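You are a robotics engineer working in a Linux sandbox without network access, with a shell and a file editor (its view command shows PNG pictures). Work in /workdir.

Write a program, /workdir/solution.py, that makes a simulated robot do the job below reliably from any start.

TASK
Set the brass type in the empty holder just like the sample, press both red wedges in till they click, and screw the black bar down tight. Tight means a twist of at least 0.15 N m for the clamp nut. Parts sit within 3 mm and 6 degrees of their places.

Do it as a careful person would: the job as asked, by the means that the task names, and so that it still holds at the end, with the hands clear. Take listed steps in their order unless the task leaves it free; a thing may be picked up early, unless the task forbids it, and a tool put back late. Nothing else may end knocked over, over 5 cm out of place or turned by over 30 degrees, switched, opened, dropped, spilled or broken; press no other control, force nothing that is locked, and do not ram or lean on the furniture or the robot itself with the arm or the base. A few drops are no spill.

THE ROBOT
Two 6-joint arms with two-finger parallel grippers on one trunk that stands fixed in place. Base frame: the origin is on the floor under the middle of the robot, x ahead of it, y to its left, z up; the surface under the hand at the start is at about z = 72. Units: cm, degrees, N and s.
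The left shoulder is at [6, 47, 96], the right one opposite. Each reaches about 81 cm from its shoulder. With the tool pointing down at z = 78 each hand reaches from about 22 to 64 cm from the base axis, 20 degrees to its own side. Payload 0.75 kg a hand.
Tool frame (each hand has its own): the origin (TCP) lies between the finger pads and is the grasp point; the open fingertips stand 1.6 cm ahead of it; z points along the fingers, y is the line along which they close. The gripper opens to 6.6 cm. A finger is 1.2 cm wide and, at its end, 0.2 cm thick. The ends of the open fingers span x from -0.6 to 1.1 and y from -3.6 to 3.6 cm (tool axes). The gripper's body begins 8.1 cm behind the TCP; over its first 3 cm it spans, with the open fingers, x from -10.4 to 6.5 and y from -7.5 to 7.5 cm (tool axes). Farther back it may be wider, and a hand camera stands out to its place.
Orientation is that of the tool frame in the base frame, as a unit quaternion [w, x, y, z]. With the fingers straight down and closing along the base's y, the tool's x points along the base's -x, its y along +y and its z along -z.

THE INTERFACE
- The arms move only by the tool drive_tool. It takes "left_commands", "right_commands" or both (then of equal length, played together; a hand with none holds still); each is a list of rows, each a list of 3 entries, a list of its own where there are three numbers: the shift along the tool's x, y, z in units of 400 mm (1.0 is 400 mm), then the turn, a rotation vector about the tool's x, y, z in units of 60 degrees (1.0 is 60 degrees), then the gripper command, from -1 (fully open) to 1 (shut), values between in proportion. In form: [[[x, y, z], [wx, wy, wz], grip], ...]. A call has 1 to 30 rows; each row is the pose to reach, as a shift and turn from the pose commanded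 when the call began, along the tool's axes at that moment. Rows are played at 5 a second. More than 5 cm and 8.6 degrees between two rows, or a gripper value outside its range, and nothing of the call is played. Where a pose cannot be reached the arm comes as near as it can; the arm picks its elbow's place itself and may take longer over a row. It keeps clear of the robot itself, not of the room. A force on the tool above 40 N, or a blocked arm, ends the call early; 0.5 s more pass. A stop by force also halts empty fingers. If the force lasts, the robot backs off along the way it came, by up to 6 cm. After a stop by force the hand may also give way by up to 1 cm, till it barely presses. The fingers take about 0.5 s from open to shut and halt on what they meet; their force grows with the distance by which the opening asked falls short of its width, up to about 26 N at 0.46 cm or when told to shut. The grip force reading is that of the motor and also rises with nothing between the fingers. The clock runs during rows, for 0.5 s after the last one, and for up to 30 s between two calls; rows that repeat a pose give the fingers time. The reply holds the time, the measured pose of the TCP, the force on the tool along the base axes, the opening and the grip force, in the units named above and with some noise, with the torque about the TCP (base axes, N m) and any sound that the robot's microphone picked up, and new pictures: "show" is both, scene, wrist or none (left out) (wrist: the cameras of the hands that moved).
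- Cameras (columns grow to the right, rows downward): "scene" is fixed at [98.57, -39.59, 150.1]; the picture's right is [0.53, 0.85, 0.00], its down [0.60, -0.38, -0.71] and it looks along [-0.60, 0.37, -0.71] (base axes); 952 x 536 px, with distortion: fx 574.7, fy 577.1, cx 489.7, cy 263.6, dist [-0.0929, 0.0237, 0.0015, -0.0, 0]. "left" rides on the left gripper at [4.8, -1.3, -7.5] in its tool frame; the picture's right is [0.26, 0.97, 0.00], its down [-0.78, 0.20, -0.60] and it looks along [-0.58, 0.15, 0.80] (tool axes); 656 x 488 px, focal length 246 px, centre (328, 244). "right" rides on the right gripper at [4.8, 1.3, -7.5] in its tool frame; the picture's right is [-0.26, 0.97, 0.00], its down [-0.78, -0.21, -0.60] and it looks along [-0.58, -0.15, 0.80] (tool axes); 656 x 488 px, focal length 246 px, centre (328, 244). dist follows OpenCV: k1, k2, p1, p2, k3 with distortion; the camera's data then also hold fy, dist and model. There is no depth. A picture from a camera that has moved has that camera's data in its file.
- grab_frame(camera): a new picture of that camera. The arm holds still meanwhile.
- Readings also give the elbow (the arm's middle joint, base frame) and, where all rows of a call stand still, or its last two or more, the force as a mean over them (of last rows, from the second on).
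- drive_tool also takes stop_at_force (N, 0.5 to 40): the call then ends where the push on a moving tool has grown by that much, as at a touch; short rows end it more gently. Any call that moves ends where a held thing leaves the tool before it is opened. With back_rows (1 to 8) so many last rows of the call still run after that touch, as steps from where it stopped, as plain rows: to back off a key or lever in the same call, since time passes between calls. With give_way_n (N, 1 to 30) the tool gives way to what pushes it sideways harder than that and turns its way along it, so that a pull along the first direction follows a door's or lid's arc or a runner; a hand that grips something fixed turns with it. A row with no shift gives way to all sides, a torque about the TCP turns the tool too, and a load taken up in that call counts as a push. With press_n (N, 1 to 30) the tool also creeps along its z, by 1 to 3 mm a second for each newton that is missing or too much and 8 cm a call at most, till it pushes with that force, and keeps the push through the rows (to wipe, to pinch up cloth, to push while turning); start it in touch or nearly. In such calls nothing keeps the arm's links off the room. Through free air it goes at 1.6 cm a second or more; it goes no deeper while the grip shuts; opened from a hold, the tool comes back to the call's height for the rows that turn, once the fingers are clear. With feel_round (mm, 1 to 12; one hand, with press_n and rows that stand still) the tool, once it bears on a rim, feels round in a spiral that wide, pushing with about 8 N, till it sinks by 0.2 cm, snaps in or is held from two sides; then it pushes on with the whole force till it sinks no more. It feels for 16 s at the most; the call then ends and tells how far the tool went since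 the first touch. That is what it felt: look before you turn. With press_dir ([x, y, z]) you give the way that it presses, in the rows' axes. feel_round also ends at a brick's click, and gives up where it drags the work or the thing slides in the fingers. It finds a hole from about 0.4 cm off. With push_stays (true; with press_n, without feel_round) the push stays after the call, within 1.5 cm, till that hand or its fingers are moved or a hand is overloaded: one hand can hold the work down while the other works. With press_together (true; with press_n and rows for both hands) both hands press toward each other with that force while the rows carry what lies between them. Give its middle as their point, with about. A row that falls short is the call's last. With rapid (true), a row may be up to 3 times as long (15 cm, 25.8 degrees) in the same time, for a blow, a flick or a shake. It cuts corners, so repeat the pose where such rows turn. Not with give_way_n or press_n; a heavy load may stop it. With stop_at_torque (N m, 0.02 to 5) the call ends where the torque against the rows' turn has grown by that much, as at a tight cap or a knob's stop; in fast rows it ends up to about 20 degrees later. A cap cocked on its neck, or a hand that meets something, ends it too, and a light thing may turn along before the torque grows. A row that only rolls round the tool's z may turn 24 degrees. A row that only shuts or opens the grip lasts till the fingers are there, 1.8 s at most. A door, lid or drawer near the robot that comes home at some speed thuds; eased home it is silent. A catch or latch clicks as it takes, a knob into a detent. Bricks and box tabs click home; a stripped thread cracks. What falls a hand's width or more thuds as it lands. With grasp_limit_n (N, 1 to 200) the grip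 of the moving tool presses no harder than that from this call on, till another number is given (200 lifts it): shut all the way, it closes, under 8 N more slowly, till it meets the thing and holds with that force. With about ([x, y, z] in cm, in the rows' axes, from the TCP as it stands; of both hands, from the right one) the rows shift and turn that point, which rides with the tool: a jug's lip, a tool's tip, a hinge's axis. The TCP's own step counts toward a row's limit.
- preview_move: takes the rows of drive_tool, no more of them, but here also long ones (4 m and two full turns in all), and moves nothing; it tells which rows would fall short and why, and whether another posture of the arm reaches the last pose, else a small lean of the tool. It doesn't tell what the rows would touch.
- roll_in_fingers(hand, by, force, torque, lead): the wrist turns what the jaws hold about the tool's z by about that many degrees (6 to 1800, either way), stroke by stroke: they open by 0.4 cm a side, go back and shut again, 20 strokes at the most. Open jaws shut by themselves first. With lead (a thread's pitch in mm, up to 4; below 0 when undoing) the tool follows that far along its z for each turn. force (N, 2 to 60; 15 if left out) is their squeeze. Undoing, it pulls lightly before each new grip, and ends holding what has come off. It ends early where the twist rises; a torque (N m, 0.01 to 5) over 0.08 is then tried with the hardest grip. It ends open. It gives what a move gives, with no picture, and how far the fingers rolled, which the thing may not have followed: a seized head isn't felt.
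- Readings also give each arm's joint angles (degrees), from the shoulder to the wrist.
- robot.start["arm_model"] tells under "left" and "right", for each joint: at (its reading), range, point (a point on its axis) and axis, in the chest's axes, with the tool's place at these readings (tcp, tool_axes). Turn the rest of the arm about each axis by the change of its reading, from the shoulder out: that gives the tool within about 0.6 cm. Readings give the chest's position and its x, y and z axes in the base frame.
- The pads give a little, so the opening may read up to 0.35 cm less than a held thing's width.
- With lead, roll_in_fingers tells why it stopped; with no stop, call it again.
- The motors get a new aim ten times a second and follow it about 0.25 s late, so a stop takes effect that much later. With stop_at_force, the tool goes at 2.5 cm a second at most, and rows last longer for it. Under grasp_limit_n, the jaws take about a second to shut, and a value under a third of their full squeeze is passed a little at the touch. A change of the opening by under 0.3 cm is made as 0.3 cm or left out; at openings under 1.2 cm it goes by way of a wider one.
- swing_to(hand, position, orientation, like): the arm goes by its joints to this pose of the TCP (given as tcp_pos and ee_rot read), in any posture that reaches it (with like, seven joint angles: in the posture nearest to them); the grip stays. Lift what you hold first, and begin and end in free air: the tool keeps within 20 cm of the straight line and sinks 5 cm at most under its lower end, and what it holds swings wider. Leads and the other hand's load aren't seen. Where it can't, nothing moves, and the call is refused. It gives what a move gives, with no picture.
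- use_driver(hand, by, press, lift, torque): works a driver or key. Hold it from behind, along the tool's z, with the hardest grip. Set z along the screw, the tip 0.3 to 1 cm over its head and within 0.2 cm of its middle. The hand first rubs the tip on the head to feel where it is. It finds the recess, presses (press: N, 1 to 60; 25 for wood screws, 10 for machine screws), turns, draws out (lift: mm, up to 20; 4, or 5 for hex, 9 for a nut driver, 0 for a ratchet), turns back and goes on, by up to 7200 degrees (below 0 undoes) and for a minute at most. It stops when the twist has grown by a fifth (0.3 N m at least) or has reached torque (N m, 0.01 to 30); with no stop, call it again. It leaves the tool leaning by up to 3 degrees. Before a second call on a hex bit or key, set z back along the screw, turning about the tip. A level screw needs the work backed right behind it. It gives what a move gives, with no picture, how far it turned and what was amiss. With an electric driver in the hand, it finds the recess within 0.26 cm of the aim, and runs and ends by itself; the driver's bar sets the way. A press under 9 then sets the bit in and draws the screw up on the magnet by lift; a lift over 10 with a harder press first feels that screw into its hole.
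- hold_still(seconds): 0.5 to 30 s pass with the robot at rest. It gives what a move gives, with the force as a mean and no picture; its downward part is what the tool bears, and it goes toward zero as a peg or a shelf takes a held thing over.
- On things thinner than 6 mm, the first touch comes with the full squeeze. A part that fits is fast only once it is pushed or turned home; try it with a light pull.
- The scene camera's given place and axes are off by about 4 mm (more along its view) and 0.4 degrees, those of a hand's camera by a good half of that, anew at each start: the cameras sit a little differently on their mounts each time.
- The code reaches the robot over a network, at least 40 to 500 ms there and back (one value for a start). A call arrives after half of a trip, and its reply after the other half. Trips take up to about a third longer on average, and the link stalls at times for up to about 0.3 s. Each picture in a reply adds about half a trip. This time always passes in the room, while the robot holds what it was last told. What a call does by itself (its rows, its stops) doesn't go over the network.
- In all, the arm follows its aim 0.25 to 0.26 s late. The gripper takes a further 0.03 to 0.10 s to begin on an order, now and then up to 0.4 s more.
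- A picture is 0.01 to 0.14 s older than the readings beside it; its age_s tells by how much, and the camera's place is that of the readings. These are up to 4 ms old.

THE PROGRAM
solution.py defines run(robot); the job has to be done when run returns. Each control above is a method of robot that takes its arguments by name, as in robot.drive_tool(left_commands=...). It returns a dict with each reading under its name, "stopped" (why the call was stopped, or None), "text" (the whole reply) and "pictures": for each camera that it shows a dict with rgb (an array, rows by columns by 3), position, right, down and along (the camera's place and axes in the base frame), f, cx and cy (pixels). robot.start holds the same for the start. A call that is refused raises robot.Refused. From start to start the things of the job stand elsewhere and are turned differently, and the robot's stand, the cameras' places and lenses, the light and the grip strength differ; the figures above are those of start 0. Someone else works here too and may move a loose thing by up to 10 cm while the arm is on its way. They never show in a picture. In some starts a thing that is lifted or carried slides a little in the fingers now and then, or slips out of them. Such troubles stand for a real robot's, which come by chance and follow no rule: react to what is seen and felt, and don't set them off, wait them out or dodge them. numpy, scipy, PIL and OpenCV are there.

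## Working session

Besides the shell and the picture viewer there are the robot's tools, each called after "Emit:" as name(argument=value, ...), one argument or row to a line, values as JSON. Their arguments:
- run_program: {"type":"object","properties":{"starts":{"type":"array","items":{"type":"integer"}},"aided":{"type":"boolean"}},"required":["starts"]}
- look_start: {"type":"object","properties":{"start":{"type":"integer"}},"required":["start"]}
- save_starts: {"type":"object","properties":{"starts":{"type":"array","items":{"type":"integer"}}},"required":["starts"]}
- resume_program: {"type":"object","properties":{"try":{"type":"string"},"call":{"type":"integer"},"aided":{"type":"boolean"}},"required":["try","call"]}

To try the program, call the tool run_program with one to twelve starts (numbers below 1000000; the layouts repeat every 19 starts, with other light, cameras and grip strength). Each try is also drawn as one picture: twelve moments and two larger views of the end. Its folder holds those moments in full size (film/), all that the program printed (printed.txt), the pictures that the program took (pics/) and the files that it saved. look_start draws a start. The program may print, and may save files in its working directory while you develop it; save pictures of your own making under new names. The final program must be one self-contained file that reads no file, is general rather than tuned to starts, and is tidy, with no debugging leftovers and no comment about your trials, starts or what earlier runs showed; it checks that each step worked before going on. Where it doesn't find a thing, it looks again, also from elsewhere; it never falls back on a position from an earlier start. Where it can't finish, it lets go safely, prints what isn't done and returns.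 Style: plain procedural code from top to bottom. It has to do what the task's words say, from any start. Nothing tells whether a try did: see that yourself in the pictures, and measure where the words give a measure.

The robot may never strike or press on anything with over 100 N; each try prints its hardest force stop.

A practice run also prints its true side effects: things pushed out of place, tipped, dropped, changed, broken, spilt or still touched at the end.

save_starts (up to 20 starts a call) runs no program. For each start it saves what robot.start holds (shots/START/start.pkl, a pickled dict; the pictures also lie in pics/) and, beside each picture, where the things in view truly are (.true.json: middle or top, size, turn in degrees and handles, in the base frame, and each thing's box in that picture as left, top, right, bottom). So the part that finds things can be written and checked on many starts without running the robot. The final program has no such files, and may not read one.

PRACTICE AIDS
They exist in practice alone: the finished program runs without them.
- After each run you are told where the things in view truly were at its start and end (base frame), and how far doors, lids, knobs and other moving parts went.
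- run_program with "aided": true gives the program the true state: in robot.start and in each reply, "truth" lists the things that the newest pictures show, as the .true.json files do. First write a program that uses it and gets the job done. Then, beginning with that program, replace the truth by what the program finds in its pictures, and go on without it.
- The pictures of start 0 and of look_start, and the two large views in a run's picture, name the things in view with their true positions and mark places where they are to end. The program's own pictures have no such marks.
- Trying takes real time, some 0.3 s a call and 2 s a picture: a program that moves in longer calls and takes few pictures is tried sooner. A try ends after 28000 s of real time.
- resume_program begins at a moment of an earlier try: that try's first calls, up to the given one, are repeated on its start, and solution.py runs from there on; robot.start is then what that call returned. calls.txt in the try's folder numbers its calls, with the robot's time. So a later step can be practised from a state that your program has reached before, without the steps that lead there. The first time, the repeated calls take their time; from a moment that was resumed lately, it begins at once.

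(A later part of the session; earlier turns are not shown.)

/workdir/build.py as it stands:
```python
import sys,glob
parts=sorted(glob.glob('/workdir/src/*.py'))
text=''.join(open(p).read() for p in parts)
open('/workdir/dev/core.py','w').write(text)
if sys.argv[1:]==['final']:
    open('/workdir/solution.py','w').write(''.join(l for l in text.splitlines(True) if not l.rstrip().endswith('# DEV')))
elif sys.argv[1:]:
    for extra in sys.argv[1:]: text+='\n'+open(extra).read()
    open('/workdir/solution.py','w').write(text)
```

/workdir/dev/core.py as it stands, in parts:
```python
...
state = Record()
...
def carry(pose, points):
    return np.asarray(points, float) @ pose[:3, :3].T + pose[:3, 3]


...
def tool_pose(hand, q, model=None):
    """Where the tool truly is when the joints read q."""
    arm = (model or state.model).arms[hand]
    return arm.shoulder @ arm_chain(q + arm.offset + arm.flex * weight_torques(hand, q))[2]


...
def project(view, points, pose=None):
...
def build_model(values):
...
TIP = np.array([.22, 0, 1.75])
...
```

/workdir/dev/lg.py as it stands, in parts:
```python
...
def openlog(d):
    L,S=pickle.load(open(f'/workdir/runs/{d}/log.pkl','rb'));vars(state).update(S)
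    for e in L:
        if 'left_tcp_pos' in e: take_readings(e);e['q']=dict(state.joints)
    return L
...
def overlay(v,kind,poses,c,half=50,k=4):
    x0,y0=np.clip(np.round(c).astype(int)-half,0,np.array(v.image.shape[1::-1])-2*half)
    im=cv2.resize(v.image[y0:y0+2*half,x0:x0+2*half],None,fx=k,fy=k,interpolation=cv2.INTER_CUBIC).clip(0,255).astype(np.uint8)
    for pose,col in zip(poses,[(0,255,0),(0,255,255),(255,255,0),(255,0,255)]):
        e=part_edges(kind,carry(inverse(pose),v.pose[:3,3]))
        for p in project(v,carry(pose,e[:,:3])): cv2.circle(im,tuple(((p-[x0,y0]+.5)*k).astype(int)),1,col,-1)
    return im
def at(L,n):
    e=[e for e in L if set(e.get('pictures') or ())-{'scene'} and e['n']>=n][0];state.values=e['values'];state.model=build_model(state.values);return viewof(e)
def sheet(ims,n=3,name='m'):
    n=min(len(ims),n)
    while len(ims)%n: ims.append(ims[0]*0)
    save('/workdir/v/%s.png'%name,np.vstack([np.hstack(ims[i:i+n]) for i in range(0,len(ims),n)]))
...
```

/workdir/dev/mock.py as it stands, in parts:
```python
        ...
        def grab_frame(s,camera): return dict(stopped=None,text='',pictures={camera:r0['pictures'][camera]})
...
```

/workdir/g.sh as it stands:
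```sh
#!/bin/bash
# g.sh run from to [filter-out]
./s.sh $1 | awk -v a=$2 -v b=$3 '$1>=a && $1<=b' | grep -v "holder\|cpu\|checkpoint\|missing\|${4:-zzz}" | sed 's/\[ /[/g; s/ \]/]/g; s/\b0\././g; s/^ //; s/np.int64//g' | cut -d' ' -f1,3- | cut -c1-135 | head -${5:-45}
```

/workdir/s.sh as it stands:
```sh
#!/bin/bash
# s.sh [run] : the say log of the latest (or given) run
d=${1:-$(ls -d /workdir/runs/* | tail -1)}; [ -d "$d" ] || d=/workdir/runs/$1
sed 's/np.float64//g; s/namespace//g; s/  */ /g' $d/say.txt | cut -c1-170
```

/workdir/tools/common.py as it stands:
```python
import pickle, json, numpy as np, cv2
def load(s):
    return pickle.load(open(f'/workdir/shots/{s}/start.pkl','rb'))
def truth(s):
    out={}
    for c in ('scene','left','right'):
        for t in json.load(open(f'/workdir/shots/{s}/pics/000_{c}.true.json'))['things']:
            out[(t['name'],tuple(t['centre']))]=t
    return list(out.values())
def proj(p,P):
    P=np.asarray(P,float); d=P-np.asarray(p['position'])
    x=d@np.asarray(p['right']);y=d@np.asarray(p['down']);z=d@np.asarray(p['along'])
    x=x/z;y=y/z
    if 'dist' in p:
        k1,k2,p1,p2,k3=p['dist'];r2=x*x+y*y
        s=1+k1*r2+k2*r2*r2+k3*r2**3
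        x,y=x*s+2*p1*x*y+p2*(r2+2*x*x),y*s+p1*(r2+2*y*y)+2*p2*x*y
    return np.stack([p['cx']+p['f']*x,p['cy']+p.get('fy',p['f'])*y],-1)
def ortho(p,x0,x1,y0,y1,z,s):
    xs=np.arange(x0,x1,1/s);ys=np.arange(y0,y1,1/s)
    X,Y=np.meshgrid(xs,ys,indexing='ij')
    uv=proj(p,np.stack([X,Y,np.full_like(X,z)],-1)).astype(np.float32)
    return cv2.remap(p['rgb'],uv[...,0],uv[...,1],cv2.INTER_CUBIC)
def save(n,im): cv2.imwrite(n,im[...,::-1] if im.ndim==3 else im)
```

```bash
cd /workdir && ./g.sh 053_start1023 520 660 'settled' 50 | tail -22; echo ...; ./g.sh 053_start1023 1005 1100 'settled' 14; ./g.sh 053_start1023 1750 1815 'settled' 14; cat src/20*
```

```text
551 turned 97.5 390.0 True 2.06 [.08 -10.27 3.92] [.15 -.08 .03]
556 turned 97.5 487.5 True 2.06 [.1 -10.26 3.77] [.2 -.06 .07]
561 turned 97.5 585.0 True 2.06 [.14 -10.25 3.98] [.18 -.04 .06]
565 turned 97.5 682.5 True 2.07 [.19 -10.29 3.95] [.06 -.08 .02]
572 turned 97.5 780.0 True 2.04 [.15 -10.27 3.87] [.19 -.05 .08]
578 turned 97.5 877.5 True 2.04 [.05 -10.25 3.79] [.14 -.04 .06]
585 turned 97.5 975.0 True 2.07 [.04 -10.24 3.85] [.07 -.09 .04]
591 turned 97.5 1072.5 True 2.06 [.11 -10.25 3.74] [.15 -.04 .03]
597 turned 97.5 1170.0 True 2.04 [.12 -10.25 3.77] [.06 -.09 .05]
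603 turned 97.5 1267.5 True 2.06 [.07 -10.26 3.7] [.2 . .04]
608 turned 97.5 1365.0 True 2.07 [.16 -10.29 3.79] [.17 -.05 .04]
612 turned 97.5 1462.5 True 2.06 [.16 -10.28 3.76] [.18 -.08 .08]
618 turned 97.5 1560.0 True 2.04 [. -10.23 3.41] [.18 .02 .07]
622 turned 97.5 1657.5 True 2.06 [.13 -10.27 3.67] [-.04 . .04]
626 turned 97.5 1755.0 True 2.06 [.08 -10.24 3.68] [-.11 .04 .07]
631 turned 97.5 1852.5 True 2.06 [.06 -10.25 3.4] [.2 -.06 .08]
638 turned 97.5 1950.0 True 2.06 [.01 -10.23 3.44] [.18 -.06 .03]
642 turned 97.5 2047.5 True 2.06 [.1 -10.25 3.57] [.03 -.03 .09]
649 turned 45.0 2145.0 False 2.04 [.09 -10.15 3.55] [.04 .04 .04]
657 turned 15.0 2190.0 False 2.04 [. -10.18 3.46] [-.07 . .]
659 STEP 17 screwing a nut down
659 plan nut right 6.01 [-4.97 -27.81 . -.01 -. .] tilt 7.5 w 2.16 [-13. -1. . -. -. -90.]
...
1005 stroke left 15 30.0
1012 turned 105.0 .0 True 2.04 [-.05 10.13 3.56] [-.02 -.02 .02]
1018 turned 105.0 105.0 True 2.07 [-.05 10.21 3.55] [-.01 -.06 .02]
1025 turned 105.0 210.0 True 2.02 [-.02 10.21 3.61] [.01 .02 .03]
1030 turned 105.0 315.0 True 2.07 [-.04 10.1 3.55] [.04 .01 -.03]
1035 turned 105.0 420.0 True 2.04 [-.05 10.12 3.61] [-.07 -.06 .04]
1039 turned 105.0 525.0 True 2.07 [-.08 10.1 3.58] [-.06 -.04 .05]
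1043 turned 105.0 630.0 True 2.04 [-.04 10.04 3.59] [. -.05 .02]
1047 turned 105.0 735.0 True 2.07 [-.05 10.03 3.68] [.01 -.01 .03]
1051 turned 105.0 840.0 True 2.04 [-.05 10.1 3.64] [.01 -.04 .02]
1057 turned 105.0 945.0 True 2.07 [-.02 10.18 3.51] [. .03 -.01]
1061 turned 105.0 1050.0 True 2.06 [-.04 10.07 3.6] [.01 -.05 .08]
1066 turned 105.0 1155.0 True 2.06 [-.04 10.16 3.59] [. -.02 .03]
1070 turned 105.0 1260.0 True 2.04 [-.06 10.05 3.65] [-.02 -.03 .05]
1754 turned 105.0 3150.0 True 2.07 [-.05 10.16 3.41] [.01 -.04 .04]
1759 turned 105.0 3255.0 True 2.06 [-.05 10.22 3.38] [-.01 -.04 .07]
1763 turned 105.0 3360.0 True 2.07 [-.09 10.14 3.39] [. -.05 .03]
1768 turned 105.0 3465.0 True 2.04 [-.05 10.13 3.51] [-.05 -.05 .04]
1773 turned 105.0 3570.0 True 2.07 [-.05 10.18 3.4] [-.05 -.06 .04]
1778 turned 105.0 3675.0 True 2.02 [-.07 10.2 3.31] [. -.04 .06]
1782 turned 105.0 3780.0 True 2.07 [-.05 10.16 3.37] [.02 -.04 .06]
1787 turned 105.0 3885.0 True 2.06 [-.05 10.19 3.39] [. -.06 .03]
1792 turned 105.0 3990.0 True 2.06 [-.07 10.3 3.34] [. -.02 .08]
1796 turned 105.0 4095.0 True 2.07 [-.04 10.21 3.41] [.01 -.06 .06]
1800 turned 105.0 4200.0 True 2.04 [-.04 10.2 3.34] [-.02 -.04 .04]
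1805 turned 105.0 4305.0 True 2.07 [-.04 10.25 3.36] [. -.04 .05]
1809 turned 105.0 4410.0 True 2.06 [-.04 10.1 3.46] [-.02 -.05 .08]
1811 TROUBLE the nut is not down tight

# ---------------------------------------------------------------- the arms

HANDS = ("left", "right")
SHOULDER = {"left": shift(6, 47, 96), "right": shift(6, -47, 96)}
JOINT_SIGN = {"left": np.array([-1, 1, 1, -1, 1, -1.]), "right": np.ones(6)}
UPPER_ARM, FOREARM, HAND_LENGTH, ELBOW_OFFSET = 30.594, 30.0, 19.974, 11.31
JOINT_LOW = np.array([-120, -95, 22, -120, 8, -171.])
JOINT_HIGH = np.array([120, 67.3, 160, 120, 122, 171.])
HIGHEST_AIM = np.array([175, 66.6, 175, 175, 125, 174])
PLATE_FRONT, PLATE_TOP, WRIST_RADIUS = 12.4, -9.5, 3.
GRIPPER_BACK = np.array([(x, side * y, z) for x, y, z in ((-11.5, 3, -11.6), (-4, 7.5, -8.1), (6.5, 7.5, -8.1)) for side in (-1, 1)])
FULL_OPENING = 6.6
MASSES = np.array([1.0, 1.2, 0.45, -0.02])
SAG = np.array([0, .125, .08, .3, .3, 0])
FRICTION = np.array([.25, .65, .4, .15, .15, .25])
COMPLIANCE = np.array([.77, .17, .24, .9, .4, 3.3])


def arm_chain(q):
    """Joint axes, a point on each and the tool's pose, all from the shoulder."""
    q = np.asarray(q, float)
    waist = turn(2, q[..., 0])
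    upper = waist @ turn(1, q[..., 1] + ELBOW_OFFSET - 90)
    fore = waist @ turn(1, q[..., 1] + q[..., 2] - 90)
    rolled = fore @ turn(0, q[..., 3])
    hand = rolled @ turn(1, q[..., 4])
    elbow = UPPER_ARM * upper[..., :3, 0]
    wrist = elbow + FOREARM * fore[..., :3, 0]
    axes = [waist[..., :3, 2], waist[..., :3, 1], waist[..., :3, 1], fore[..., :3, 0], rolled[..., :3, 1],
            hand[..., :3, 0]]
    tool = frame(wrist + HAND_LENGTH * hand[..., :3, 0], (hand @ turn(0, q[..., 5]) @ turn(1, 90))[..., :3, :3])
    return np.stack(axes, -2), np.stack([0 * elbow, 0 * elbow, elbow, wrist, wrist, wrist], -2), tool


def arm_angles(tool):
    """Joint angles for a tool pose given from the shoulder; NaN where it is out of reach."""
    wrist = tool[..., :3, 3] - HAND_LENGTH * tool[..., :3, 2]
    span = size(wrist)
    pitch = np.arctan2(size(wrist[..., :2]), wrist[..., 2])
    with np.errstate(invalid="ignore"):
        upper = np.degrees(pitch - np.arccos((UPPER_ARM**2 + span**2 - FOREARM**2) / (2 * UPPER_ARM * span)))
        fore = np.degrees(pitch + np.arccos((FOREARM**2 + span**2 - UPPER_ARM**2) / (2 * FOREARM * span)))
    waist = np.degrees(np.arctan2(wrist[..., 1], wrist[..., 0]))
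    m = turn(1, 90 - fore) @ turn(2, -waist) @ tool @ turn(1, -90)
    last = np.degrees([np.arctan2(m[..., 1, 0], -m[..., 2, 0]), np.arccos(np.clip(m[..., 0, 0], -1, 1)),
                       np.arctan2(m[..., 0, 1], m[..., 0, 2])])
    return np.stack([waist, upper - ELBOW_OFFSET, fore - upper + ELBOW_OFFSET, *last], -1)


def weight_levers(q):
    """Torque (N m) on each joint from 1 kg at the elbow, the wrist, the TCP and 1 m beside the TCP."""
    axes, pivots, tool = arm_chain(q)
    points = np.stack([pivots[..., 2, :], pivots[..., 3, :], tool[..., :3, 3]], -2)
    arms = points[..., None, :, :] - pivots[..., :, None, :]
    arms[..., 3:, 0, :] = 0
    arms = np.concatenate([arms, 100 * tool[..., None, None, :3, 0] + 0 * arms[..., :1, :]], -2)
    return .0981 * (arms[..., 0] * axes[..., None, 1] - arms[..., 1] * axes[..., None, 0])


def weight_torques(hand, q):
    return weight_levers(q) @ (MASSES + [0, 0, state.load[hand], 0])


def jacobian(q, point):
    """Motion (cm, degrees) of a point fixed in the tool, per degree of each joint, in base axes."""
    axes, pivots, tool = arm_chain(q)
    return np.vstack([np.radians(np.cross(axes, carry(tool, point) - pivots)).T, axes.T])


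def tool_pose(hand, q, model=None):
    """Where the tool truly is when the joints read q."""
    arm = (model or state.model).arms[hand]
    return arm.shoulder @ arm_chain(q + arm.offset + arm.flex * weight_torques(hand, q))[2]


def joints_for(hand, tool):
    """What the joints read when the tool truly has this pose."""
    arm = state.model.arms[hand]
    q = arm_angles(inverse(arm.shoulder) @ tool) - arm.offset
    return q - arm.flex * weight_torques(hand, q - arm.flex * weight_torques(hand, q))


def joint_room(q):
    """Degrees left to the nearest joint limit, or to the robot's own plate; negative where out of reach.

    A degree of the shoulder and a cm to the plate count thrice.
    """
    _, pivots, tool = arm_chain(q)
    points = GRIPPER_BACK @ np.swapaxes(tool[..., :3, :3], -1, -2) + tool[..., None, :3, 3]
    x, _, z = np.moveaxis(np.concatenate([points, pivots[..., 3:4, :] - WRIST_RADIUS], -2), -1, 0)
    plate = 3 * np.maximum(x - PLATE_FRONT, z - PLATE_TOP).min(-1)
    return np.nan_to_num(np.minimum((np.minimum(q - JOINT_LOW, JOINT_HIGH - q) * [1, 3, 1, 1, 1, 1]).min(-1), plate), nan=-99)


def take_readings(reply):
    state.reply = reply
    for hand in HANDS:
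        q = np.delete(reply[hand + "_joint angles"], 2) * JOINT_SIGN[hand]
        w, x, y, z = reply[hand + "_ee_rot"]
        read = frame(reply[hand + "_tcp_pos"], Rotation.from_quat([x, y, z, w]).as_matrix())
        miss = gap(SHOULDER[hand] @ arm_chain(q)[2], read)
        weights = np.array([100, 100, 100, 15, 15, 15.])
        slope = jacobian(q, (0, 0, 0)) * weights[:, None]
        state.joints[hand] = q + np.linalg.solve(slope.T @ slope + 900 * np.eye(6), slope.T @ (miss * weights))
        state.opening[hand] = reply[hand + "_width"]


def play(hand, aims, **options):
    """Sends joint aims to an arm, one a row. Tells whether they were played without a stop on torque."""
    poses, last = [], state.aim[hand]
    for aim in np.minimum(aims, HIGHEST_AIM):
        step = gap(*arm_chain([last, aim])[2])
        count = int(max(size(step[:3]) / 4.8, size(step[3:]) / 8.3)) + 1
        poses += list(np.linspace(last, aim, count + 1)[1:])
        last = aim
    for first in range(0, len(poses), 30):
        part = np.array(poses[first:first + 30])
        steps = gap(np.eye(4), inverse(arm_chain(state.aim[hand])[2]) @ arm_chain(part)[2])
        grip = float(np.clip(1 - 2 * state.asked[hand] / FULL_OPENING, -1, 1))
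        rows = [[(step[:3] / 40).tolist(), (step[3:] / 60).tolist(), grip] for step in steps]
        reply = state.robot.drive_tool(**{hand + "_commands": rows}, **options)
        take_readings(reply)
        state.aim[hand] = part[-1]
        state.heard += str(reply.get("heard", ""))
        if reply["stopped"] or "out of reach" in reply["text"]:
            reset_aims()
            if "torque grew" not in str(reply["stopped"]):
                raise Trouble(reply["stopped"] or "a pose is out of reach")
            return False
    return True


def reset_aims():
    """Makes the robot's commanded poses known ones again, without moving the arms."""
    for hand in HANDS:
        q = state.joints[hand]
        state.aim[hand] = q - SAG * weight_torques(hand, q)
        pose = SHOULDER[hand] @ arm_chain(state.aim[hand])[2]
        orientation = np.roll(Rotation.from_matrix(pose[:3, :3]).as_quat(), 1)
        try:
            take_readings(state.robot.swing_to(hand=hand, position=pose[:3, 3].tolist(), orientation=orientation.tolist()))
        except state.robot.Refused:
            say('REFUSED', hand)  # DEV
            state.aim[hand] = q


def aims_for(hand, path):
    """Aims that lead the soft joints along a path of readings, against sag and friction."""
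    sag, last = SAG * weight_torques(hand, path), state.joints[hand]
    lead = np.clip((state.aim[hand] - last + sag[0]) / FRICTION, -1, 1)
    aims = []
    for q, down in zip(path, sag):
        lead = np.clip(lead + (q - last) / .03, -1, 1)
        aims.append(q - down + lead * FRICTION)
        last = q
    return np.array(aims)


def follow(hand, corners, speed=20., rest=1, **options):
    """Moves through joint readings at a speed (cm/s), easing in and out."""
    corners = np.vstack([state.joints[hand], corners])
    fine = np.vstack([np.linspace(a, b, 8, endpoint=False) for a, b in zip(corners, corners[1:])] + [corners[-1]])
    tools = arm_chain(fine)[2]
    steps = gap(tools[:-1], tools[1:])
    rows = np.r_[0, np.cumsum(np.maximum(size(steps[:, :3]) * 5 / speed, size(steps[:, 3:]) / 7.6) + 1e-6)]
    count = int(rows[-1] + 2)
    pace = np.cumsum(np.minimum(1, np.minimum(np.arange(1, count + 1) / 2, np.arange(count, 0, -1) / 3)))
    path = np.stack([np.interp(pace / pace[-1] * rows[-1], rows, column) for column in fine.T], -1)
    aims = aims_for(hand, path)
    return play(hand, list(aims) + [aims[-1]] * rest, **options)
```

```bash
cd /workdir && cat dev/lg.py
```

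```text
import sys,pickle,time; sys.path[:0]=['/workdir/dev','/workdir/tools']
from core import *; import core
from common import save
np.set_printoptions(linewidth=200,suppress=True,precision=2)
def openlog(d):
    L,S=pickle.load(open(f'/workdir/runs/{d}/log.pkl','rb'));vars(state).update(S)
    for e in L:
        if 'left_tcp_pos' in e: take_readings(e);e['q']=dict(state.joints)
    return L
def viewof(e,h=None,model=True):
    h=h or [c for c in e['pictures'] if c!='scene'][0];p=dict(e['pictures'][h]);p['rgb']=cv2.imdecode(p['rgb'],1)
    if h=='scene':
        v=make_view(p);v.pose=state.model.scene;return v
    take_readings(e);state.load=dict(e['load']);return make_view(p,h)
def overlay(v,kind,poses,c,half=50,k=4):
    x0,y0=np.clip(np.round(c).astype(int)-half,0,np.array(v.image.shape[1::-1])-2*half)
    im=cv2.resize(v.image[y0:y0+2*half,x0:x0+2*half],None,fx=k,fy=k,interpolation=cv2.INTER_CUBIC).clip(0,255).astype(np.uint8)
    for pose,col in zip(poses,[(0,255,0),(0,255,255),(255,255,0),(255,0,255)]):
        e=part_edges(kind,carry(inverse(pose),v.pose[:3,3]))
        for p in project(v,carry(pose,e[:,:3])): cv2.circle(im,tuple(((p-[x0,y0]+.5)*k).astype(int)),1,col,-1)
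    return im
def at(L,n):
    e=[e for e in L if set(e.get('pictures') or ())-{'scene'} and e['n']>=n][0];state.values=e['values'];state.model=build_model(state.values);return viewof(e)
def sheet(ims,n=3,name='m'):
    n=min(len(ims),n)
    while len(ims)%n: ims.append(ims[0]*0)
    save('/workdir/v/%s.png'%name,np.vstack([np.hstack(ims[i:i+n]) for i in range(0,len(ims),n)]))
def cp(run,name): return pickle.load(open(f'/workdir/runs/{run}/cp_{name}.pkl','rb'))
```

```bash
cd /workdir && cat > tools/t81.py <<'E'
import sys; sys.path[:0]=['/workdir/dev']
from lg import *
L=openlog(sys.argv[1])
print(set(str(e.get('heard')) for e in L))
k=0
for e in L:
    if e['kw'].get('stop_at_torque'):
        h=e['moved'][0];k+=1
        if k%int(sys.argv[2])==0 or e['stopped']: print(e['n'],h,e['rows'],e[h+'_grasp_force'],e[h+'_width'],e[h+'_wrist_torque'],e[h+'_ft_force'],(e['stopped'] or '')[:70],e.get('heard'), np.round(e['q'][h]))
E
python tools/t81.py 053_start1023 12 | cut -c1-200; for r in 1021 1024 1025; do python tools/t81.py 053_start$r 14 | cut -c1-200; done
```

```text
{'None', 'snap'}
591 right 16 33.8 2.06 [0.15, -0.04, 0.03] [-1.4, -2.8, -2.0]  None [ 41.  63.  42. -22.  64.  66.]
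647 right 16 33.4 2.04 [-0.03, -0.07, -0.18] [-1.2, -1.2, 1.3] stopped in row 8 (right hand): the torque grew by the amount asked; th None [35. 55. 60. -1. 44.  0.]
655 right 16 32.9 2.04 [-0.01, -0.06, -0.15] [0.3, 0.5, -4.3] stopped in row 4 (right hand): the torque grew by the amount asked; th None [ 31.  59.  53.  15.  54. -43.]
800 left 16 32.7 2.02 [-0.02, 0.02, -0.03] [-4.0, 2.4, 0.1]  None [-29.  64.  43. -28.  61.  74.]
874 left 16 32.9 2.04 [0.0, -0.02, 0.03] [-4.4, 2.6, 0.1]  None [-29.  64.  43. -28.  61.  74.]
942 left 16 33.4 2.06 [-0.02, 0.0, 0.05] [-5.0, 2.0, 0.4]  None [-29.  64.  43. -28.  61.  74.]
1018 left 16 32.9 2.07 [-0.01, -0.06, 0.02] [-4.7, 1.9, -0.2]  None [-29.  64.  44. -28.  60.  75.]
1074 left 16 33.2 2.06 [-0.04, -0.04, 0.02] [-4.2, 2.3, 0.3]  None [-29.  65.  43. -28.  61.  74.]
1131 left 16 33.1 2.06 [-0.03, -0.04, 0.06] [-2.4, 0.9, -0.1]  None [-29.  64.  44. -28.  60.  74.]
1185 left 16 33.3 2.07 [0.0, -0.03, 0.04] [-3.4, 1.9, 0.5]  None [-29.  64.  45. -28.  60.  74.]
1242 left 16 33.1 2.04 [-0.03, -0.08, 0.05] [-3.3, 1.2, 0.2]  None [-29.  64.  44. -28.  60.  74.]
1294 left 16 33.4 2.02 [0.01, -0.05, 0.0] [-3.9, 1.0, 0.2]  None [-29.  64.  45. -28.  59.  75.]
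1346 left 16 33.2 2.07 [-0.04, -0.06, 0.09] [-1.8, 0.8, -0.4]  None [-29.  63.  46. -28.  59.  75.]
1401 left 16 33.3 2.07 [0.01, -0.07, 0.07] [-2.3, 1.1, 1.0]  None [-29.  63.  45. -28.  59.  75.]
1462 left 16 33.3 2.02 [-0.05, -0.09, 0.11] [-3.6, 0.0, 0.1]  None [-29.  63.  45. -28.  59.  75.]
1514 left 16 33.2 2.07 [-0.02, 0.0, 0.05] [-2.9, 1.7, 1.8]  None [-29.  64.  44. -28.  60.  75.]
1573 left 16 32.2 2.07 [-0.02, -0.05, 0.03] [-4.1, 1.8, 1.1]  None [-29.  64.  44. -28.  60.  75.]
1634 left 16 32.9 2.07 [0.0, 0.0, 0.06] [-3.8, 2.2, 0.3]  None [-29.  64.  45. -28.  60.  75.]
1689 left 16 32.9 2.06 [-0.01, -0.03, 0.01] [-3.2, 1.8, 0.3]  None [-29.  64.  44. -28.  60.  75.]
1745 left 16 33.7 2.04 [-0.01, -0.07, 0.05] [-3.4, 1.3, 0.0]  None [-29.  64.  45. -28.  59.  75.]
1800 left 16 32.7 2.04 [-0.02, -0.04, 0.04] [-3.3, 1.5, 0.2]  None [-29.  64.  44. -28.  60.  75.]
{'None', 'snap'}
581 right 16 32.8 2.04 [0.11, -0.06, 0.06] [-3.4, -3.6, 0.2]  None [ 41.  62.  45. -23.  62.  66.]
617 right 16 33.3 2.04 [-0.03, 0.06, -0.17] [0.1, 1.2, 4.1] stopped in row 14 (right hand): the torque grew by the amount asked; t None [ 41.  60.  49. -21.  57.  59.]
623 right 16 32.9 2.04 [0.05, -0.06, -0.19] [-1.6, -1.2, -3.9] stopped in row 3 (right hand): the torque grew by the amount asked; th None [ 29.  61.  47.  19.  60. -60.]
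687 left 15 33.1 2.06 [0.01, -0.15, 0.06] [-1.6, -0.6, -3.5]  None [-28.  61.  49. -31.  56.  69.]
761 left 15 33.2 2.09 [0.01, -0.18, 0.04] [-2.3, -0.2, -0.5]  None [-28.  62.  48. -31.  56.  69.]
777 left 15 33.1 2.04 [-0.13, -0.07, -0.14] [1.2, -0.1, -4.4] stopped in row 5 (left hand): the torque grew by the amount asked; the None [-40.  55.  63.  21.  38. -42.]
785 left 15 32.8 2.04 [-0.07, -0.02, -0.14] [-0.8, 0.6, -2.9] stopped in row 3 (left hand): the torque grew by the amount asked; the None [-43.  63.  47.  28.  57. -70.]
{'None', 'snap'}
523 right 22 33.4 2.03 [-0.02, 0.05, 0.06] [-2.1, -0.7, -2.4]  None [40. 62. 43. -9. 74. 76.]
530 right 22 32.7 2.03 [0.02, -0.04, -0.17] [-1.1, -0.2, 0.2] stopped in row 13 (right hand): the torque grew by the amount asked; t None [38. 57. 54. -3. 63.  8.]
536 right 22 33.5 2.07 [0.03, -0.08, -0.07] [-2.9, -2.6, -2.7] stopped in row 3 (right hand): the torque grew by the amount asked; th None [ 35.  62.  43.   6.  74. -80.]
627 left 20 32.9 2.07 [-0.1, -0.21, 0.06] [-2.8, 1.6, 0.1]  None [-33.  61.  46. -19.  69.  78.]
647 left 20 32.8 2.03 [0.01, -0.07, -0.21] [-0.2, 1.0, -3.6] stopped in row 3 (left hand): the torque grew by the amount asked; the None [-42.  58.  52.  10.  63. -62.]
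653 left 20 32.8 2.03 [-0.03, -0.1, -0.15] [-1.0, 0.3, -3.7] stopped in row 4 (left hand): the torque grew by the amount asked; the None [-42.  58.  52.  10.  63. -60.]
{'None', 'snap'}
544 right 20 33.0 2.05 [-0.03, -0.01, 0.06] [-2.6, -2.5, 0.0]  None [ 35.  61.  46. -14.  69.  76.]
560 right 20 32.6 2.05 [0.04, -0.02, -0.2] [1.5, 0.5, -3.0] stopped in row 6 (right hand): the torque grew by the amount asked; th None [ 27.  54.  59.  12.  54. -43.]
566 right 20 32.5 2.05 [0.02, -0.03, -0.24] [-1.8, 0.5, -4.4] stopped in row 3 (right hand): the torque grew by the amount asked; th None [ 26.  60.  49.  16.  66. -74.]
665 left 11 33.0 2.09 [0.06, -0.18, 0.03] [-4.2, 2.4, 0.5]  None [-34.  63.  45. -26.  48.  53.]
730 left 11 32.6 2.05 [0.06, -0.16, 0.04] [-3.0, 2.1, 1.1]  None [-34.  63.  46. -27.  48.  53.]
771 left 11 32.8 2.09 [0.0, -0.06, -0.11] [2.3, -0.7, 0.5] stopped in row 3 (left hand): the torque grew by the amount asked; the None [-44.  59.  54.  17.  38. -36.]
779 left 11 33.2 2.05 [-0.07, 0.05, -0.22] [-0.7, 1.3, -3.2] stopped in row 3 (left hand): the torque grew by the amount asked; the None [-45.  61.  50.  21.  43. -45.]
```

```bash
cd /workdir && ls runs/053_start1023 | head -40; cat > tools/t82.py <<'E'
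import sys; sys.path[:0]=['/workdir/dev']
from lg import *
L=openlog('053_start1023')
for e in L:
    if 660<=e['n']<=708 and 'q' in e and e['moved']:
        h=e['moved'][0]; state.values=e['values'];state.model=build_model(state.values);state.load=dict(e['load'])
        print(e['n'],h,carry(tool_pose(h,e['q'][h]),TIP),e[h+'_width'],e[h+'_ft_force'],e['rows'])
ims=[]
for n,p in ((660,(-4.97,-27.8,.7)),(668,(-6,-30.7,.7)),(671,(-6,-30.7,.7)),(682,(-13,-1,.7)),(703,(0,10.2,4)),(711,(0,10.2,4))):
    v=at(L,n); ims.append(overlay(v,'nut',[],project(v,np.array(p,float)),40,5))
sheet(ims)
E
python tools/t82.py
```

```text
calls.txt
cp_end.pkl
cp_s-1.pkl
cp_s0.pkl
cp_s1.pkl
cp_s10.pkl
cp_s11.pkl
cp_s12.pkl
cp_s13.pkl
cp_s14.pkl
cp_s15.pkl
cp_s16.pkl
cp_s17.pkl
cp_s2.pkl
cp_s3.pkl
cp_s4.pkl
cp_s5.pkl
cp_s6.pkl
cp_s7.pkl
cp_s8.pkl
cp_s9.pkl
film
film.png
log.pkl
pics
printed.txt
say.txt
solution.py
660 right [ -5.3  -27.83   5.88] 6.6 [0.8, 1.1, 0.1] 15
661 right [ -5.3  -27.84   5.88] 6.6 [1.5, 1.6, -0.1] 1
662 right [ -4.96 -27.85   0.55] 3.5 [-2.9, -1.3, 1.3] 6
663 right [ -5.   -27.71   0.56] 2.07 [-2.9, -0.4, 0.2] 4
664 right [ -4.98 -27.81   6.4 ] 0.0 [0.2, -0.2, -1.6] 6
667 left [-28.99  51.7   36.68] 0.59 [0.6, 0.3, 0.3] 3
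668 right [ -5.02 -27.81   6.43] 0.0 [1.3, -0.5, -0.7] 3
669 right [ -6.58 -23.98  15.15] 6.6 [2.8, 1.7, -0.1] 8
670 right [ -6.59 -23.97  15.15] 6.6 [1.9, 2.3, 0.0] 1
671 right [ -6.08 -30.83   6.19] 6.6 [-2.4, -1.2, 0.0] 11
672 right [ -6.07 -30.83   6.19] 6.6 [-1.9, -0.9, 1.1] 1
673 right [ -5.99 -30.8    0.49] 3.5 [-1.8, -0.2, 0.6] 6
674 right [ -5.87 -30.78   0.47] 2.07 [-1.9, -0.4, 3.2] 4
675 right [ -6.01 -30.88   6.37] 2.07 [0.4, 0.6, -1.9] 6
676 right [-13.04  -1.28   6.67] 2.07 [-2.7, -2.8, 1.2] 25
677 right [-13.04  -1.27   6.67] 2.07 [-2.2, -3.4, 0.9] 1
678 right [-13.11  -1.17   0.49] 2.07 [-3.2, -3.4, 3.0] 8
679 right [-13.12  -1.14   0.49] 3.47 [1.5, 0.8, -0.4] 3
680 right [-13.18  -1.26   5.96] 3.47 [0.1, 0.9, -1.6] 6
681 right [-28.85 -41.68  36.89] 3.47 [1.4, 0.4, 1.4] 19
682 left [-13.01  -0.99   6.17] 6.6 [-3.1, 3.3, 0.5] 20
683 left [-13.    -1.01   6.18] 6.6 [-2.4, 3.8, 1.2] 1
684 left [-12.94  -1.05   0.61] 3.5 [-1.9, 2.9, 0.5] 6
685 left [-12.98  -1.2    0.62] 2.06 [-1.7, 2.2, 1.0] 4
686 left [-13.07  -1.2    6.45] 2.06 [1.1, 0.1, -1.8] 6
687 left [-0.06 10.49  6.44] 2.06 [-3.0, 2.2, 0.4] 8
688 left [-0.05 10.49  6.45] 2.06 [-2.9, 2.1, 0.5] 1
689 left [ 0.01 10.38  5.97] 2.06 [-3.1, 2.6, 1.2] 3
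690 left [ 0.   10.35  5.86] 2.06 [-4.5, 2.6, 0.4] 3
691 left [-0.01 10.29  5.87] 2.06 [-3.8, 3.1, 0.4] 3
692 left [ 0.02 10.25  5.66] 2.06 [-4.3, 3.0, 0.1] 3
693 left [ 0.05 10.24  5.5 ] 2.06 [-0.1, -0.4, 0.6] 3
694 left [ 0.02 10.23  5.33] 2.06 [-0.2, -0.9, 0.7] 3
695 left [-0.04 10.26  5.15] 2.06 [-0.6, -0.4, 1.0] 3
696 left [-0.06 10.28  4.97] 2.06 [-0.2, 0.0, -0.2] 3
697 left [-0.03 10.27  4.69] 2.06 [-0.6, -0.1, 1.1] 3
698 left [-0.04 10.27  4.67] 2.06 [0.1, -0.9, 0.1] 1
699 left [-0.09 10.28  4.26] 2.06 [2.2, -1.2, 1.9] 6
700 left [-0.07 10.28  4.26] 2.06 [3.4, -2.0, -0.6] 1
701 left [-0.11 10.29  4.24] 2.96 [2.5, -1.6, -0.3] 3
702 left [-0.23 10.4   5.95] 2.96 [1.7, -0.1, -0.9] 4
703 left [ 0.11 10.33  6.48] 6.54 [-3.5, 4.1, 0.4] 19
704 left [ 0.12 10.31  6.48] 6.54 [-3.7, 3.7, 0.1] 1
705 left [ 0.04 10.38  4.07] 3.15 [-2.7, 4.1, 0.8] 4
706 left [-0.08  9.81  4.4 ] 0.0 [-2.8, 2.3, 1.4] 3
707 left [-0.03  9.71  4.39] 3.2 [-0.8, 0.7, 1.6] 3
708 left [-0.04  9.71  4.36] 3.81 [-0.9, 1.0, 1.3] 3
```

View /workdir/v/m.png

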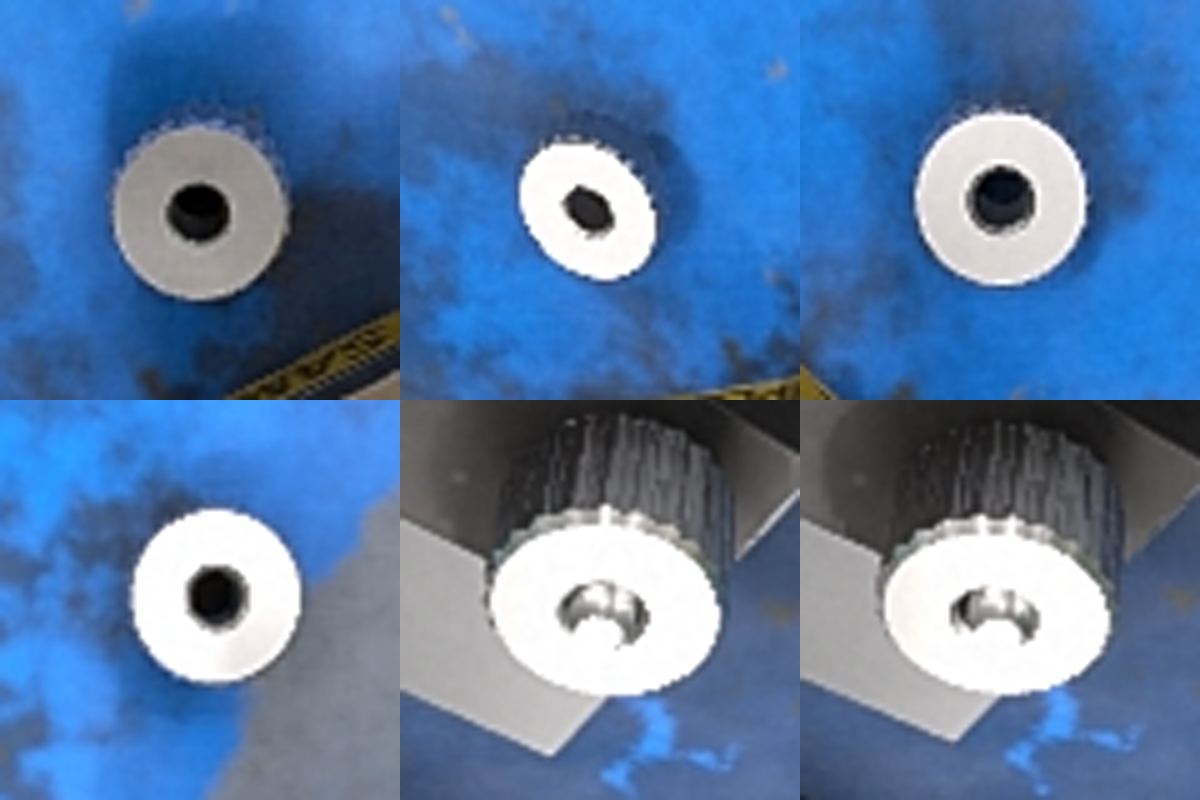

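```bash
cd /workdir && sed -n '658,672p' runs/053_start1023/calls.txt | cut -c1-100; cat > dev/e17.py <<'E'
def main(robot):
    r = robot.r.grab_frame(camera='scene')
    for t in r['truth']:
        if 'nut' in t['name']: print({k:v for k,v in t.items() if 'box' not in k})
    os._exit(0) if False else None
def dump(): pass
E
python build.py dev/harness.py dev/e17.py
```

```text
658 1315.4 s drive_tool
659 1316.8 s drive_tool
660 1323.9 s drive_tool
661 1324.6 s drive_tool
662 1326.5 s drive_tool
663 1328.1 s drive_tool
664 1329.7 s drive_tool
665 1330.4 s swing_to
666 1331.2 s swing_to
667 1332.6 s drive_tool
668 1333.8 s drive_tool
669 1336.0 s drive_tool
670 1336.8 s drive_tool
671 1345.2 s drive_tool
672 1346.0 s drive_tool
```

Emit:
resume_program(
  try="053_start1023",
  call=670,
  aided=true,
)

```text
start 1023: the program ran to its end; ended at 1337 s after 1 calls; force stops 0; side effects: none; picture: runs/054_start1023/film.png
truly, at the start (base frame, cm): letter k type middle [48.2, 39.4, 73.6], turned -73.0 degrees; letter e type middle [61.2, -15.9, 73.6], turned -166.0 degrees; letter e type middle [54.7, 28.4, 73.6], turned -100.0 degrees; letter p type middle [52.1, 33.3, 73.6], turned -15.0 degrees; letter s type middle [57.1, 37.9, 73.6], turned -11.0 degrees; flower type middle [58.9, 20.9, 73.6], turned 153.0 degrees; letter w type middle [50.1, 28.4, 73.6], turned -84.0 degrees; letter a type middle [49.5, 5.7, 73.6], turned -6.0 degrees; letter r type middle [50.9, -4.3, 73.6], turned -164.0 degrees; letter m type middle [45.8, 11.8, 73.6], turned 54.0 degrees; flower type middle [43.9, 2.7, 73.6], turned 150.0 degrees; clamp bar middle [47.8, -27.5, 73.2], turned -89.0 degrees; red wedge middle [53.0, -18.9, 72.8], turned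 -17.0 degrees; clamp nut middle [52.6, -28.7, 72.7], turned -107.0 degrees; red wedge middle [44.5, -11.8, 72.8], turned -34.0 degrees; clamp nut middle [49.4, -11.9, 72.7], turned -153.0 degrees
truly, at the end (base frame, cm): letter k type middle [60.0, -6.9, 74.8], turned -90.0 degrees; letter e type middle [60.0, -4.9, 74.9], turned -90.0 degrees; letter e type middle [60.1, -3.1, 74.9], turned -90.0 degrees; letter p type middle [60.1, -1.3, 74.8], turned -90.0 degrees; letter s type middle [60.1, 0.7, 74.8], turned -90.0 degrees; flower type middle [60.1, 2.9, 74.8], turned 90.0 degrees; letter w type middle [55.0, -6.6, 74.9], turned -90.0 degrees; letter a type middle [55.0, -4.1, 74.8], turned -90.0 degrees; letter r type middle [55.0, -1.8, 74.8], turned -90.0 degrees; letter m type middle [54.9, 0.5, 74.8], turned -90.0 degrees; flower type middle [54.9, 2.9, 74.8], turned 90.0 degrees; clamp bar middle [57.5, -1.0, 75.1], turned -90.0 degrees; red wedge middle [55.0, 5.1, 74.4], turned 90.0 degrees; clamp nut middle [51.4, -31.7, 72.6], turned 85.0 degrees; red wedge middle [60.0, 5.1, 74.4], turned 91.0 degrees; clamp nut middle [57.5, -11.2, 75.5], turned -157.0 degrees
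{'name': 'clamp nut', 'centre': [51.4, -31.7, 72.6], 'size': [2.2, 2.2, 1.3], 'yaw': 85.0, 'tilt': 180, 'foot_top_z': [72.0, 73.3]}
{'name': 'clamp nut', 'centre': [57.5, -11.2, 75.5], 'size': [2.2, 2.2, 1.3], 'yaw': -157.0, 'tilt': 0, 'foot_top_z': [74.9, 76.2]}
```

```bash
cd /workdir && ./g.sh 053_start1020 420 600 'zzz' 100
```

```text
424 settled 1 [-.01 .01 .15 .06]
428 in hand wedge .51 2.0 [.02 .01 .02 -.07 .02 .03]
431 plan wedge left 8.63 [-13.24 13.82 .8 -80.18 -61.52 -80.18] tilt 52.5 w 2.1 False
434 settled 0 [-.03 .1 .13 .04]
438 in hand wedge .66 2.0 [-.08 .05 -.03 .1 -.1 .06]
438 way 10 [2.33 6.12 1.83 -18.82 -18.82 88.56] 6.61
440 packed [-.19 -.23 1.05 .16 .16 -.26]
442 in hand wedge .61 2.0 [-.01 -. -.02 -.04 -.13 .03]
447 settled 3 [-.09 .01 -.02 -.21]
448 pushed [-.07 -.04 -.06]
449 lowered [-.06 -.04 -.06] [-.41 -. .91]
450 let go [.05 -.02 -.01]
453 centred .75 [.58 -.21 .38 -5.4 -19.43 -1.48]
453 shove options 91
457 rows in doubt
457 finger left 3.15 tilt 45.0 [-39.83 62.14 54.04 -11.91 19.29 124.82]
464 settled 2 [.07 -.06 .12 -.02]
465 press 3 [-.21 .05 -.28] [. .] 61.88 
466 press 7 [-.21 .11 -.3] [1.05 -.26] 61.86 
467 press 11 [-.21 .1 -.31] [2.1 -.81] 61.83 
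468 press 15 [-.2 .14 -.33] [3.13 -1.31] 61.81 
469 press 18 [-.19 .16 -.34] [4.13 -2.] 61.91 
470 press 21 [-.2 .17 -.36] [5. -2.79] 61.82 
471 press 24 [-.21 .19 -.35] [5. -3.63] 61.82 
472 press 26 [-.21 .1 -.34] [5. -4.58] 61.83 
473 press 28 [-.34 .03 -.38] [5. -5.] 61.82 
477 inspected wedge .28 [.02 -.04 .09] .59 [.5 .2 .4 2.3 -17.5 -2.8]
480 inspected wedge .35 [.05 -. .1] .42 [. .1 .3 1.8 -5.4 -.5]
483 inspected wedge .39 [.04 -.01 .05] .41 [. -.1 -.1 -8.8 -5.1 .5]
483 TROUBLE the wedge does not stand in its gap
494 stray wedge [4.75 7. 2.] .46 [3.14 6.12 1.45 16.48 -14.93 -88.33] -.13
494 plan wedge left 19.02 [3.14 6.12 1.45 16.48 -14.93 -88.33] tilt 44.88 w 2.1 [-13. 15. . -. -. -105.]
497 settled 0 [. -.04 .18 .12]
500 TROUBLE stopped in row 1 (left hand): the force on the tool passed its limit at 45 N (the readings are from after the stop); the co
503 plan wedge left 19.18 [3.16 6.06 1.43 16.51 -14.8 -87.2] tilt 41.12 w 2.1 [-13. 15. . -. -. -105.]
510 settled 3 [.03 -.49 .95 -.16]
512 TROUBLE the fingers missed the wedge
531 stray wedge [3.01 5.99 3.] .43 [3.54 6.17 2.15 -69.24 -70.16 69.53] -.12
531 plan wedge left 25.22 [3.54 6.17 2.15 -69.24 -70.16 69.53] tilt 48.27 w 2.4 [-13. 7.8 .8 -69.28 -69.28 -69.28]
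534 settled 0 [.13 -.02 .07 .07]
538 TROUBLE stopped in row 4 (left hand): the held thing left the tool; the commanded pose is now the measured one
550 stray wedge [4.75 5.75 2.] .42 [3.95 5.94 2.17 68.18 -69.5 -69.57] -.09
550 plan wedge left 26.35 [3.95 5.94 2.17 68.18 -69.5 -69.57] tilt 48.86 w 2.4 [-13. 7.8 .8 -69.28 69.28 69.28]
555 settled 2 [-.19 .07 -.17 -.29]
559 TROUBLE stopped in row 5 (left hand): the held thing left the tool; the commanded pose is now the measured one
574 stray wedge [2.84 6.12 3.] .37 [3.89 5.97 2.16 69.09 -70.05 -70.31] -.1
574 plan wedge left 25.69 [3.89 5.97 2.16 69.09 -70.05 -70.31] tilt 47.51 w 2.4 [-13.31 13.84 .8 -58.11 75.73 58.11]
580 settled 2 [. -.04 .04 -.03]
584 TROUBLE stopped in row 5 (left hand): the held thing left the tool; the commanded pose is now the measured one
595 stray wedge [4.5 5.75 2.] .32 [3.8 6.07 2.12 69.95 -66.6 -66.69] -.14
595 plan wedge left 25.36 [3.8 6.07 2.12 69.95 -66.6 -66.69] tilt 47.99 w 2.4 [-13. 7.8 .8 -69.28 69.28 69.28]
```

```bash
cd /workdir && cat dev/e16.py; cat tools/t80.py; cat > tools/t83.py <<'E'
import sys; sys.path[:0]=['/workdir/dev']
from lg import *
L=openlog(sys.argv[1])
for e in L:
    if int(sys.argv[2])<=e['n']<=int(sys.argv[3]) and 'q' in e and e['moved']:
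        h=e['moved'][0]; state.values=e['values'];state.model=build_model(state.values);state.load=dict(e['load'])
        T=tool_pose(h,e['q'][h])
        print(e['n'],h[0],carry(T,TIP),'z',T[:3,2],'y',T[:3,1],e[h+'_width'],e[h+'_ft_force'],e['rows'])
E
python tools/t83.py 053_start1020 441 453;  python tools/t83.py 053_start1020 496 501; python tools/t80.py 053_start1020 442 452 476 496 502 533
```

```text
def main(robot):
    restore(robot, '/workdir/runs/050_start1016/cp_s13.pkl')
    import pickle
    part = min((p for p in state.parts if p.kind == 'wedge'), key=lambda p: size(p.pose[:2, 3] - (-11.45, 23.96)), default=None)
    state.parts = [p for p in state.parts if p is not part]
    for s in state.slots: s.part.pose[1, 3] = s.y
    seat = shift(ROW_X, WEDGE_Y, FLOOR) @ turn(2, 90)
    state.parts.append(Record(kind='wedge', pose=nudged(seat, (.19, -.28, .19, -5.7, -10.4, -1.8)), hand=None, placed=False, up=np.zeros(3), worth=1.))
    state.asked = dict.fromkeys(HANDS, FULL_OPENING); reset_aims()
    whole(robot, 13, 13)
import sys; sys.path.insert(0,'/workdir/dev')
from lg import *
L=openlog(sys.argv[1])
ims=[]
for n in map(int,sys.argv[2:]):
    v=at(L,n); c=project(v,np.array([[ROW_X,WEDGE_Y,2.5]]))[0]
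    ims.append(overlay(v,'wedge',[],c,60,4))
sheet(ims,3)
441 l [1.72 6.31 3.13] z [ 0.32 -0.61 -0.73] y [-0.92  0.   -0.4 ] 2.0 [-3.4, 2.0, 1.2] 4
442 l [1.74 6.31 3.14] z [ 0.32 -0.61 -0.73] y [-0.92 -0.   -0.4 ] 2.0 [-2.7, 1.6, 0.1] 1
443 l [1.71 6.34 3.11] z [ 0.32 -0.61 -0.73] y [-0.92  0.   -0.4 ] 2.0 [-3.7, 1.0, 0.4] 3
444 l [1.88 6.29 3.21] z [ 0.32 -0.61 -0.72] y [-0.91 -0.   -0.41] 2.0 [-0.8, 0.8, 0.2] 3
445 l [1.75 6.33 3.11] z [ 0.32 -0.61 -0.73] y [-0.92  0.01 -0.4 ] 2.0 [-1.9, 0.9, 0.3] 3
446 l [1.99 6.34 3.24] z [ 0.32 -0.61 -0.72] y [-0.91  0.   -0.41] 2.0 [-3.0, 2.2, 1.0] 3
447 l [1.76 6.37 3.02] z [ 0.31 -0.61 -0.73] y [-0.92  0.   -0.4 ] 2.0 [-3.1, 1.9, 1.5] 3
448 l [1.82 6.33 2.85] z [ 0.32 -0.61 -0.72] y [-0.91 -0.   -0.4 ] 2.0 [0.9, -3.7, 4.0] 6
449 l [1.84 6.33 2.84] z [ 0.32 -0.61 -0.72] y [-0.92 -0.   -0.4 ] 2.0 [0.7, 0.3, -1.7] 1
450 l [1.93 6.36 2.89] z [ 0.32 -0.61 -0.72] y [-0.91 -0.01 -0.4 ] 3.4 [1.8, -1.0, -0.6] 3
451 l [1.7  6.45 6.49] z [ 0.32 -0.61 -0.73] y [-0.92  0.   -0.4 ] 3.4 [3.1, -2.9, -1.4] 5
452 l [1.68 6.5  6.52] z [ 0.32 -0.61 -0.73] y [-0.92  0.   -0.4 ] 6.6 [3.9, -3.3, -2.0] 2
453 l [1.68 6.5  6.54] z [ 0.32 -0.61 -0.73] y [-0.92  0.   -0.4 ] 6.6 [3.6, -3.0, -1.3] 1
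496 l [2.72 6.12 7.96] z [ 0.43 -0.56 -0.71] y [0.89 0.14 0.43] 6.58 [3.5, -2.9, -0.8] 1
497 l [2.72 5.99 3.4 ] z [ 0.44 -0.55 -0.71] y [0.89 0.16 0.43] 2.98 [-2.5, 2.1, 2.1] 5
498 l [1.94 5.38 3.52] z [ 0.42 -0.56 -0.71] y [0.9  0.14 0.42] 0.58 [-8.2, 9.0, 6.1] 4
501 l [1.91 5.43 3.5 ] z [ 0.42 -0.56 -0.72] y [0.9  0.14 0.41] 1.18 [1.0, -0.5, -1.2] 3
```

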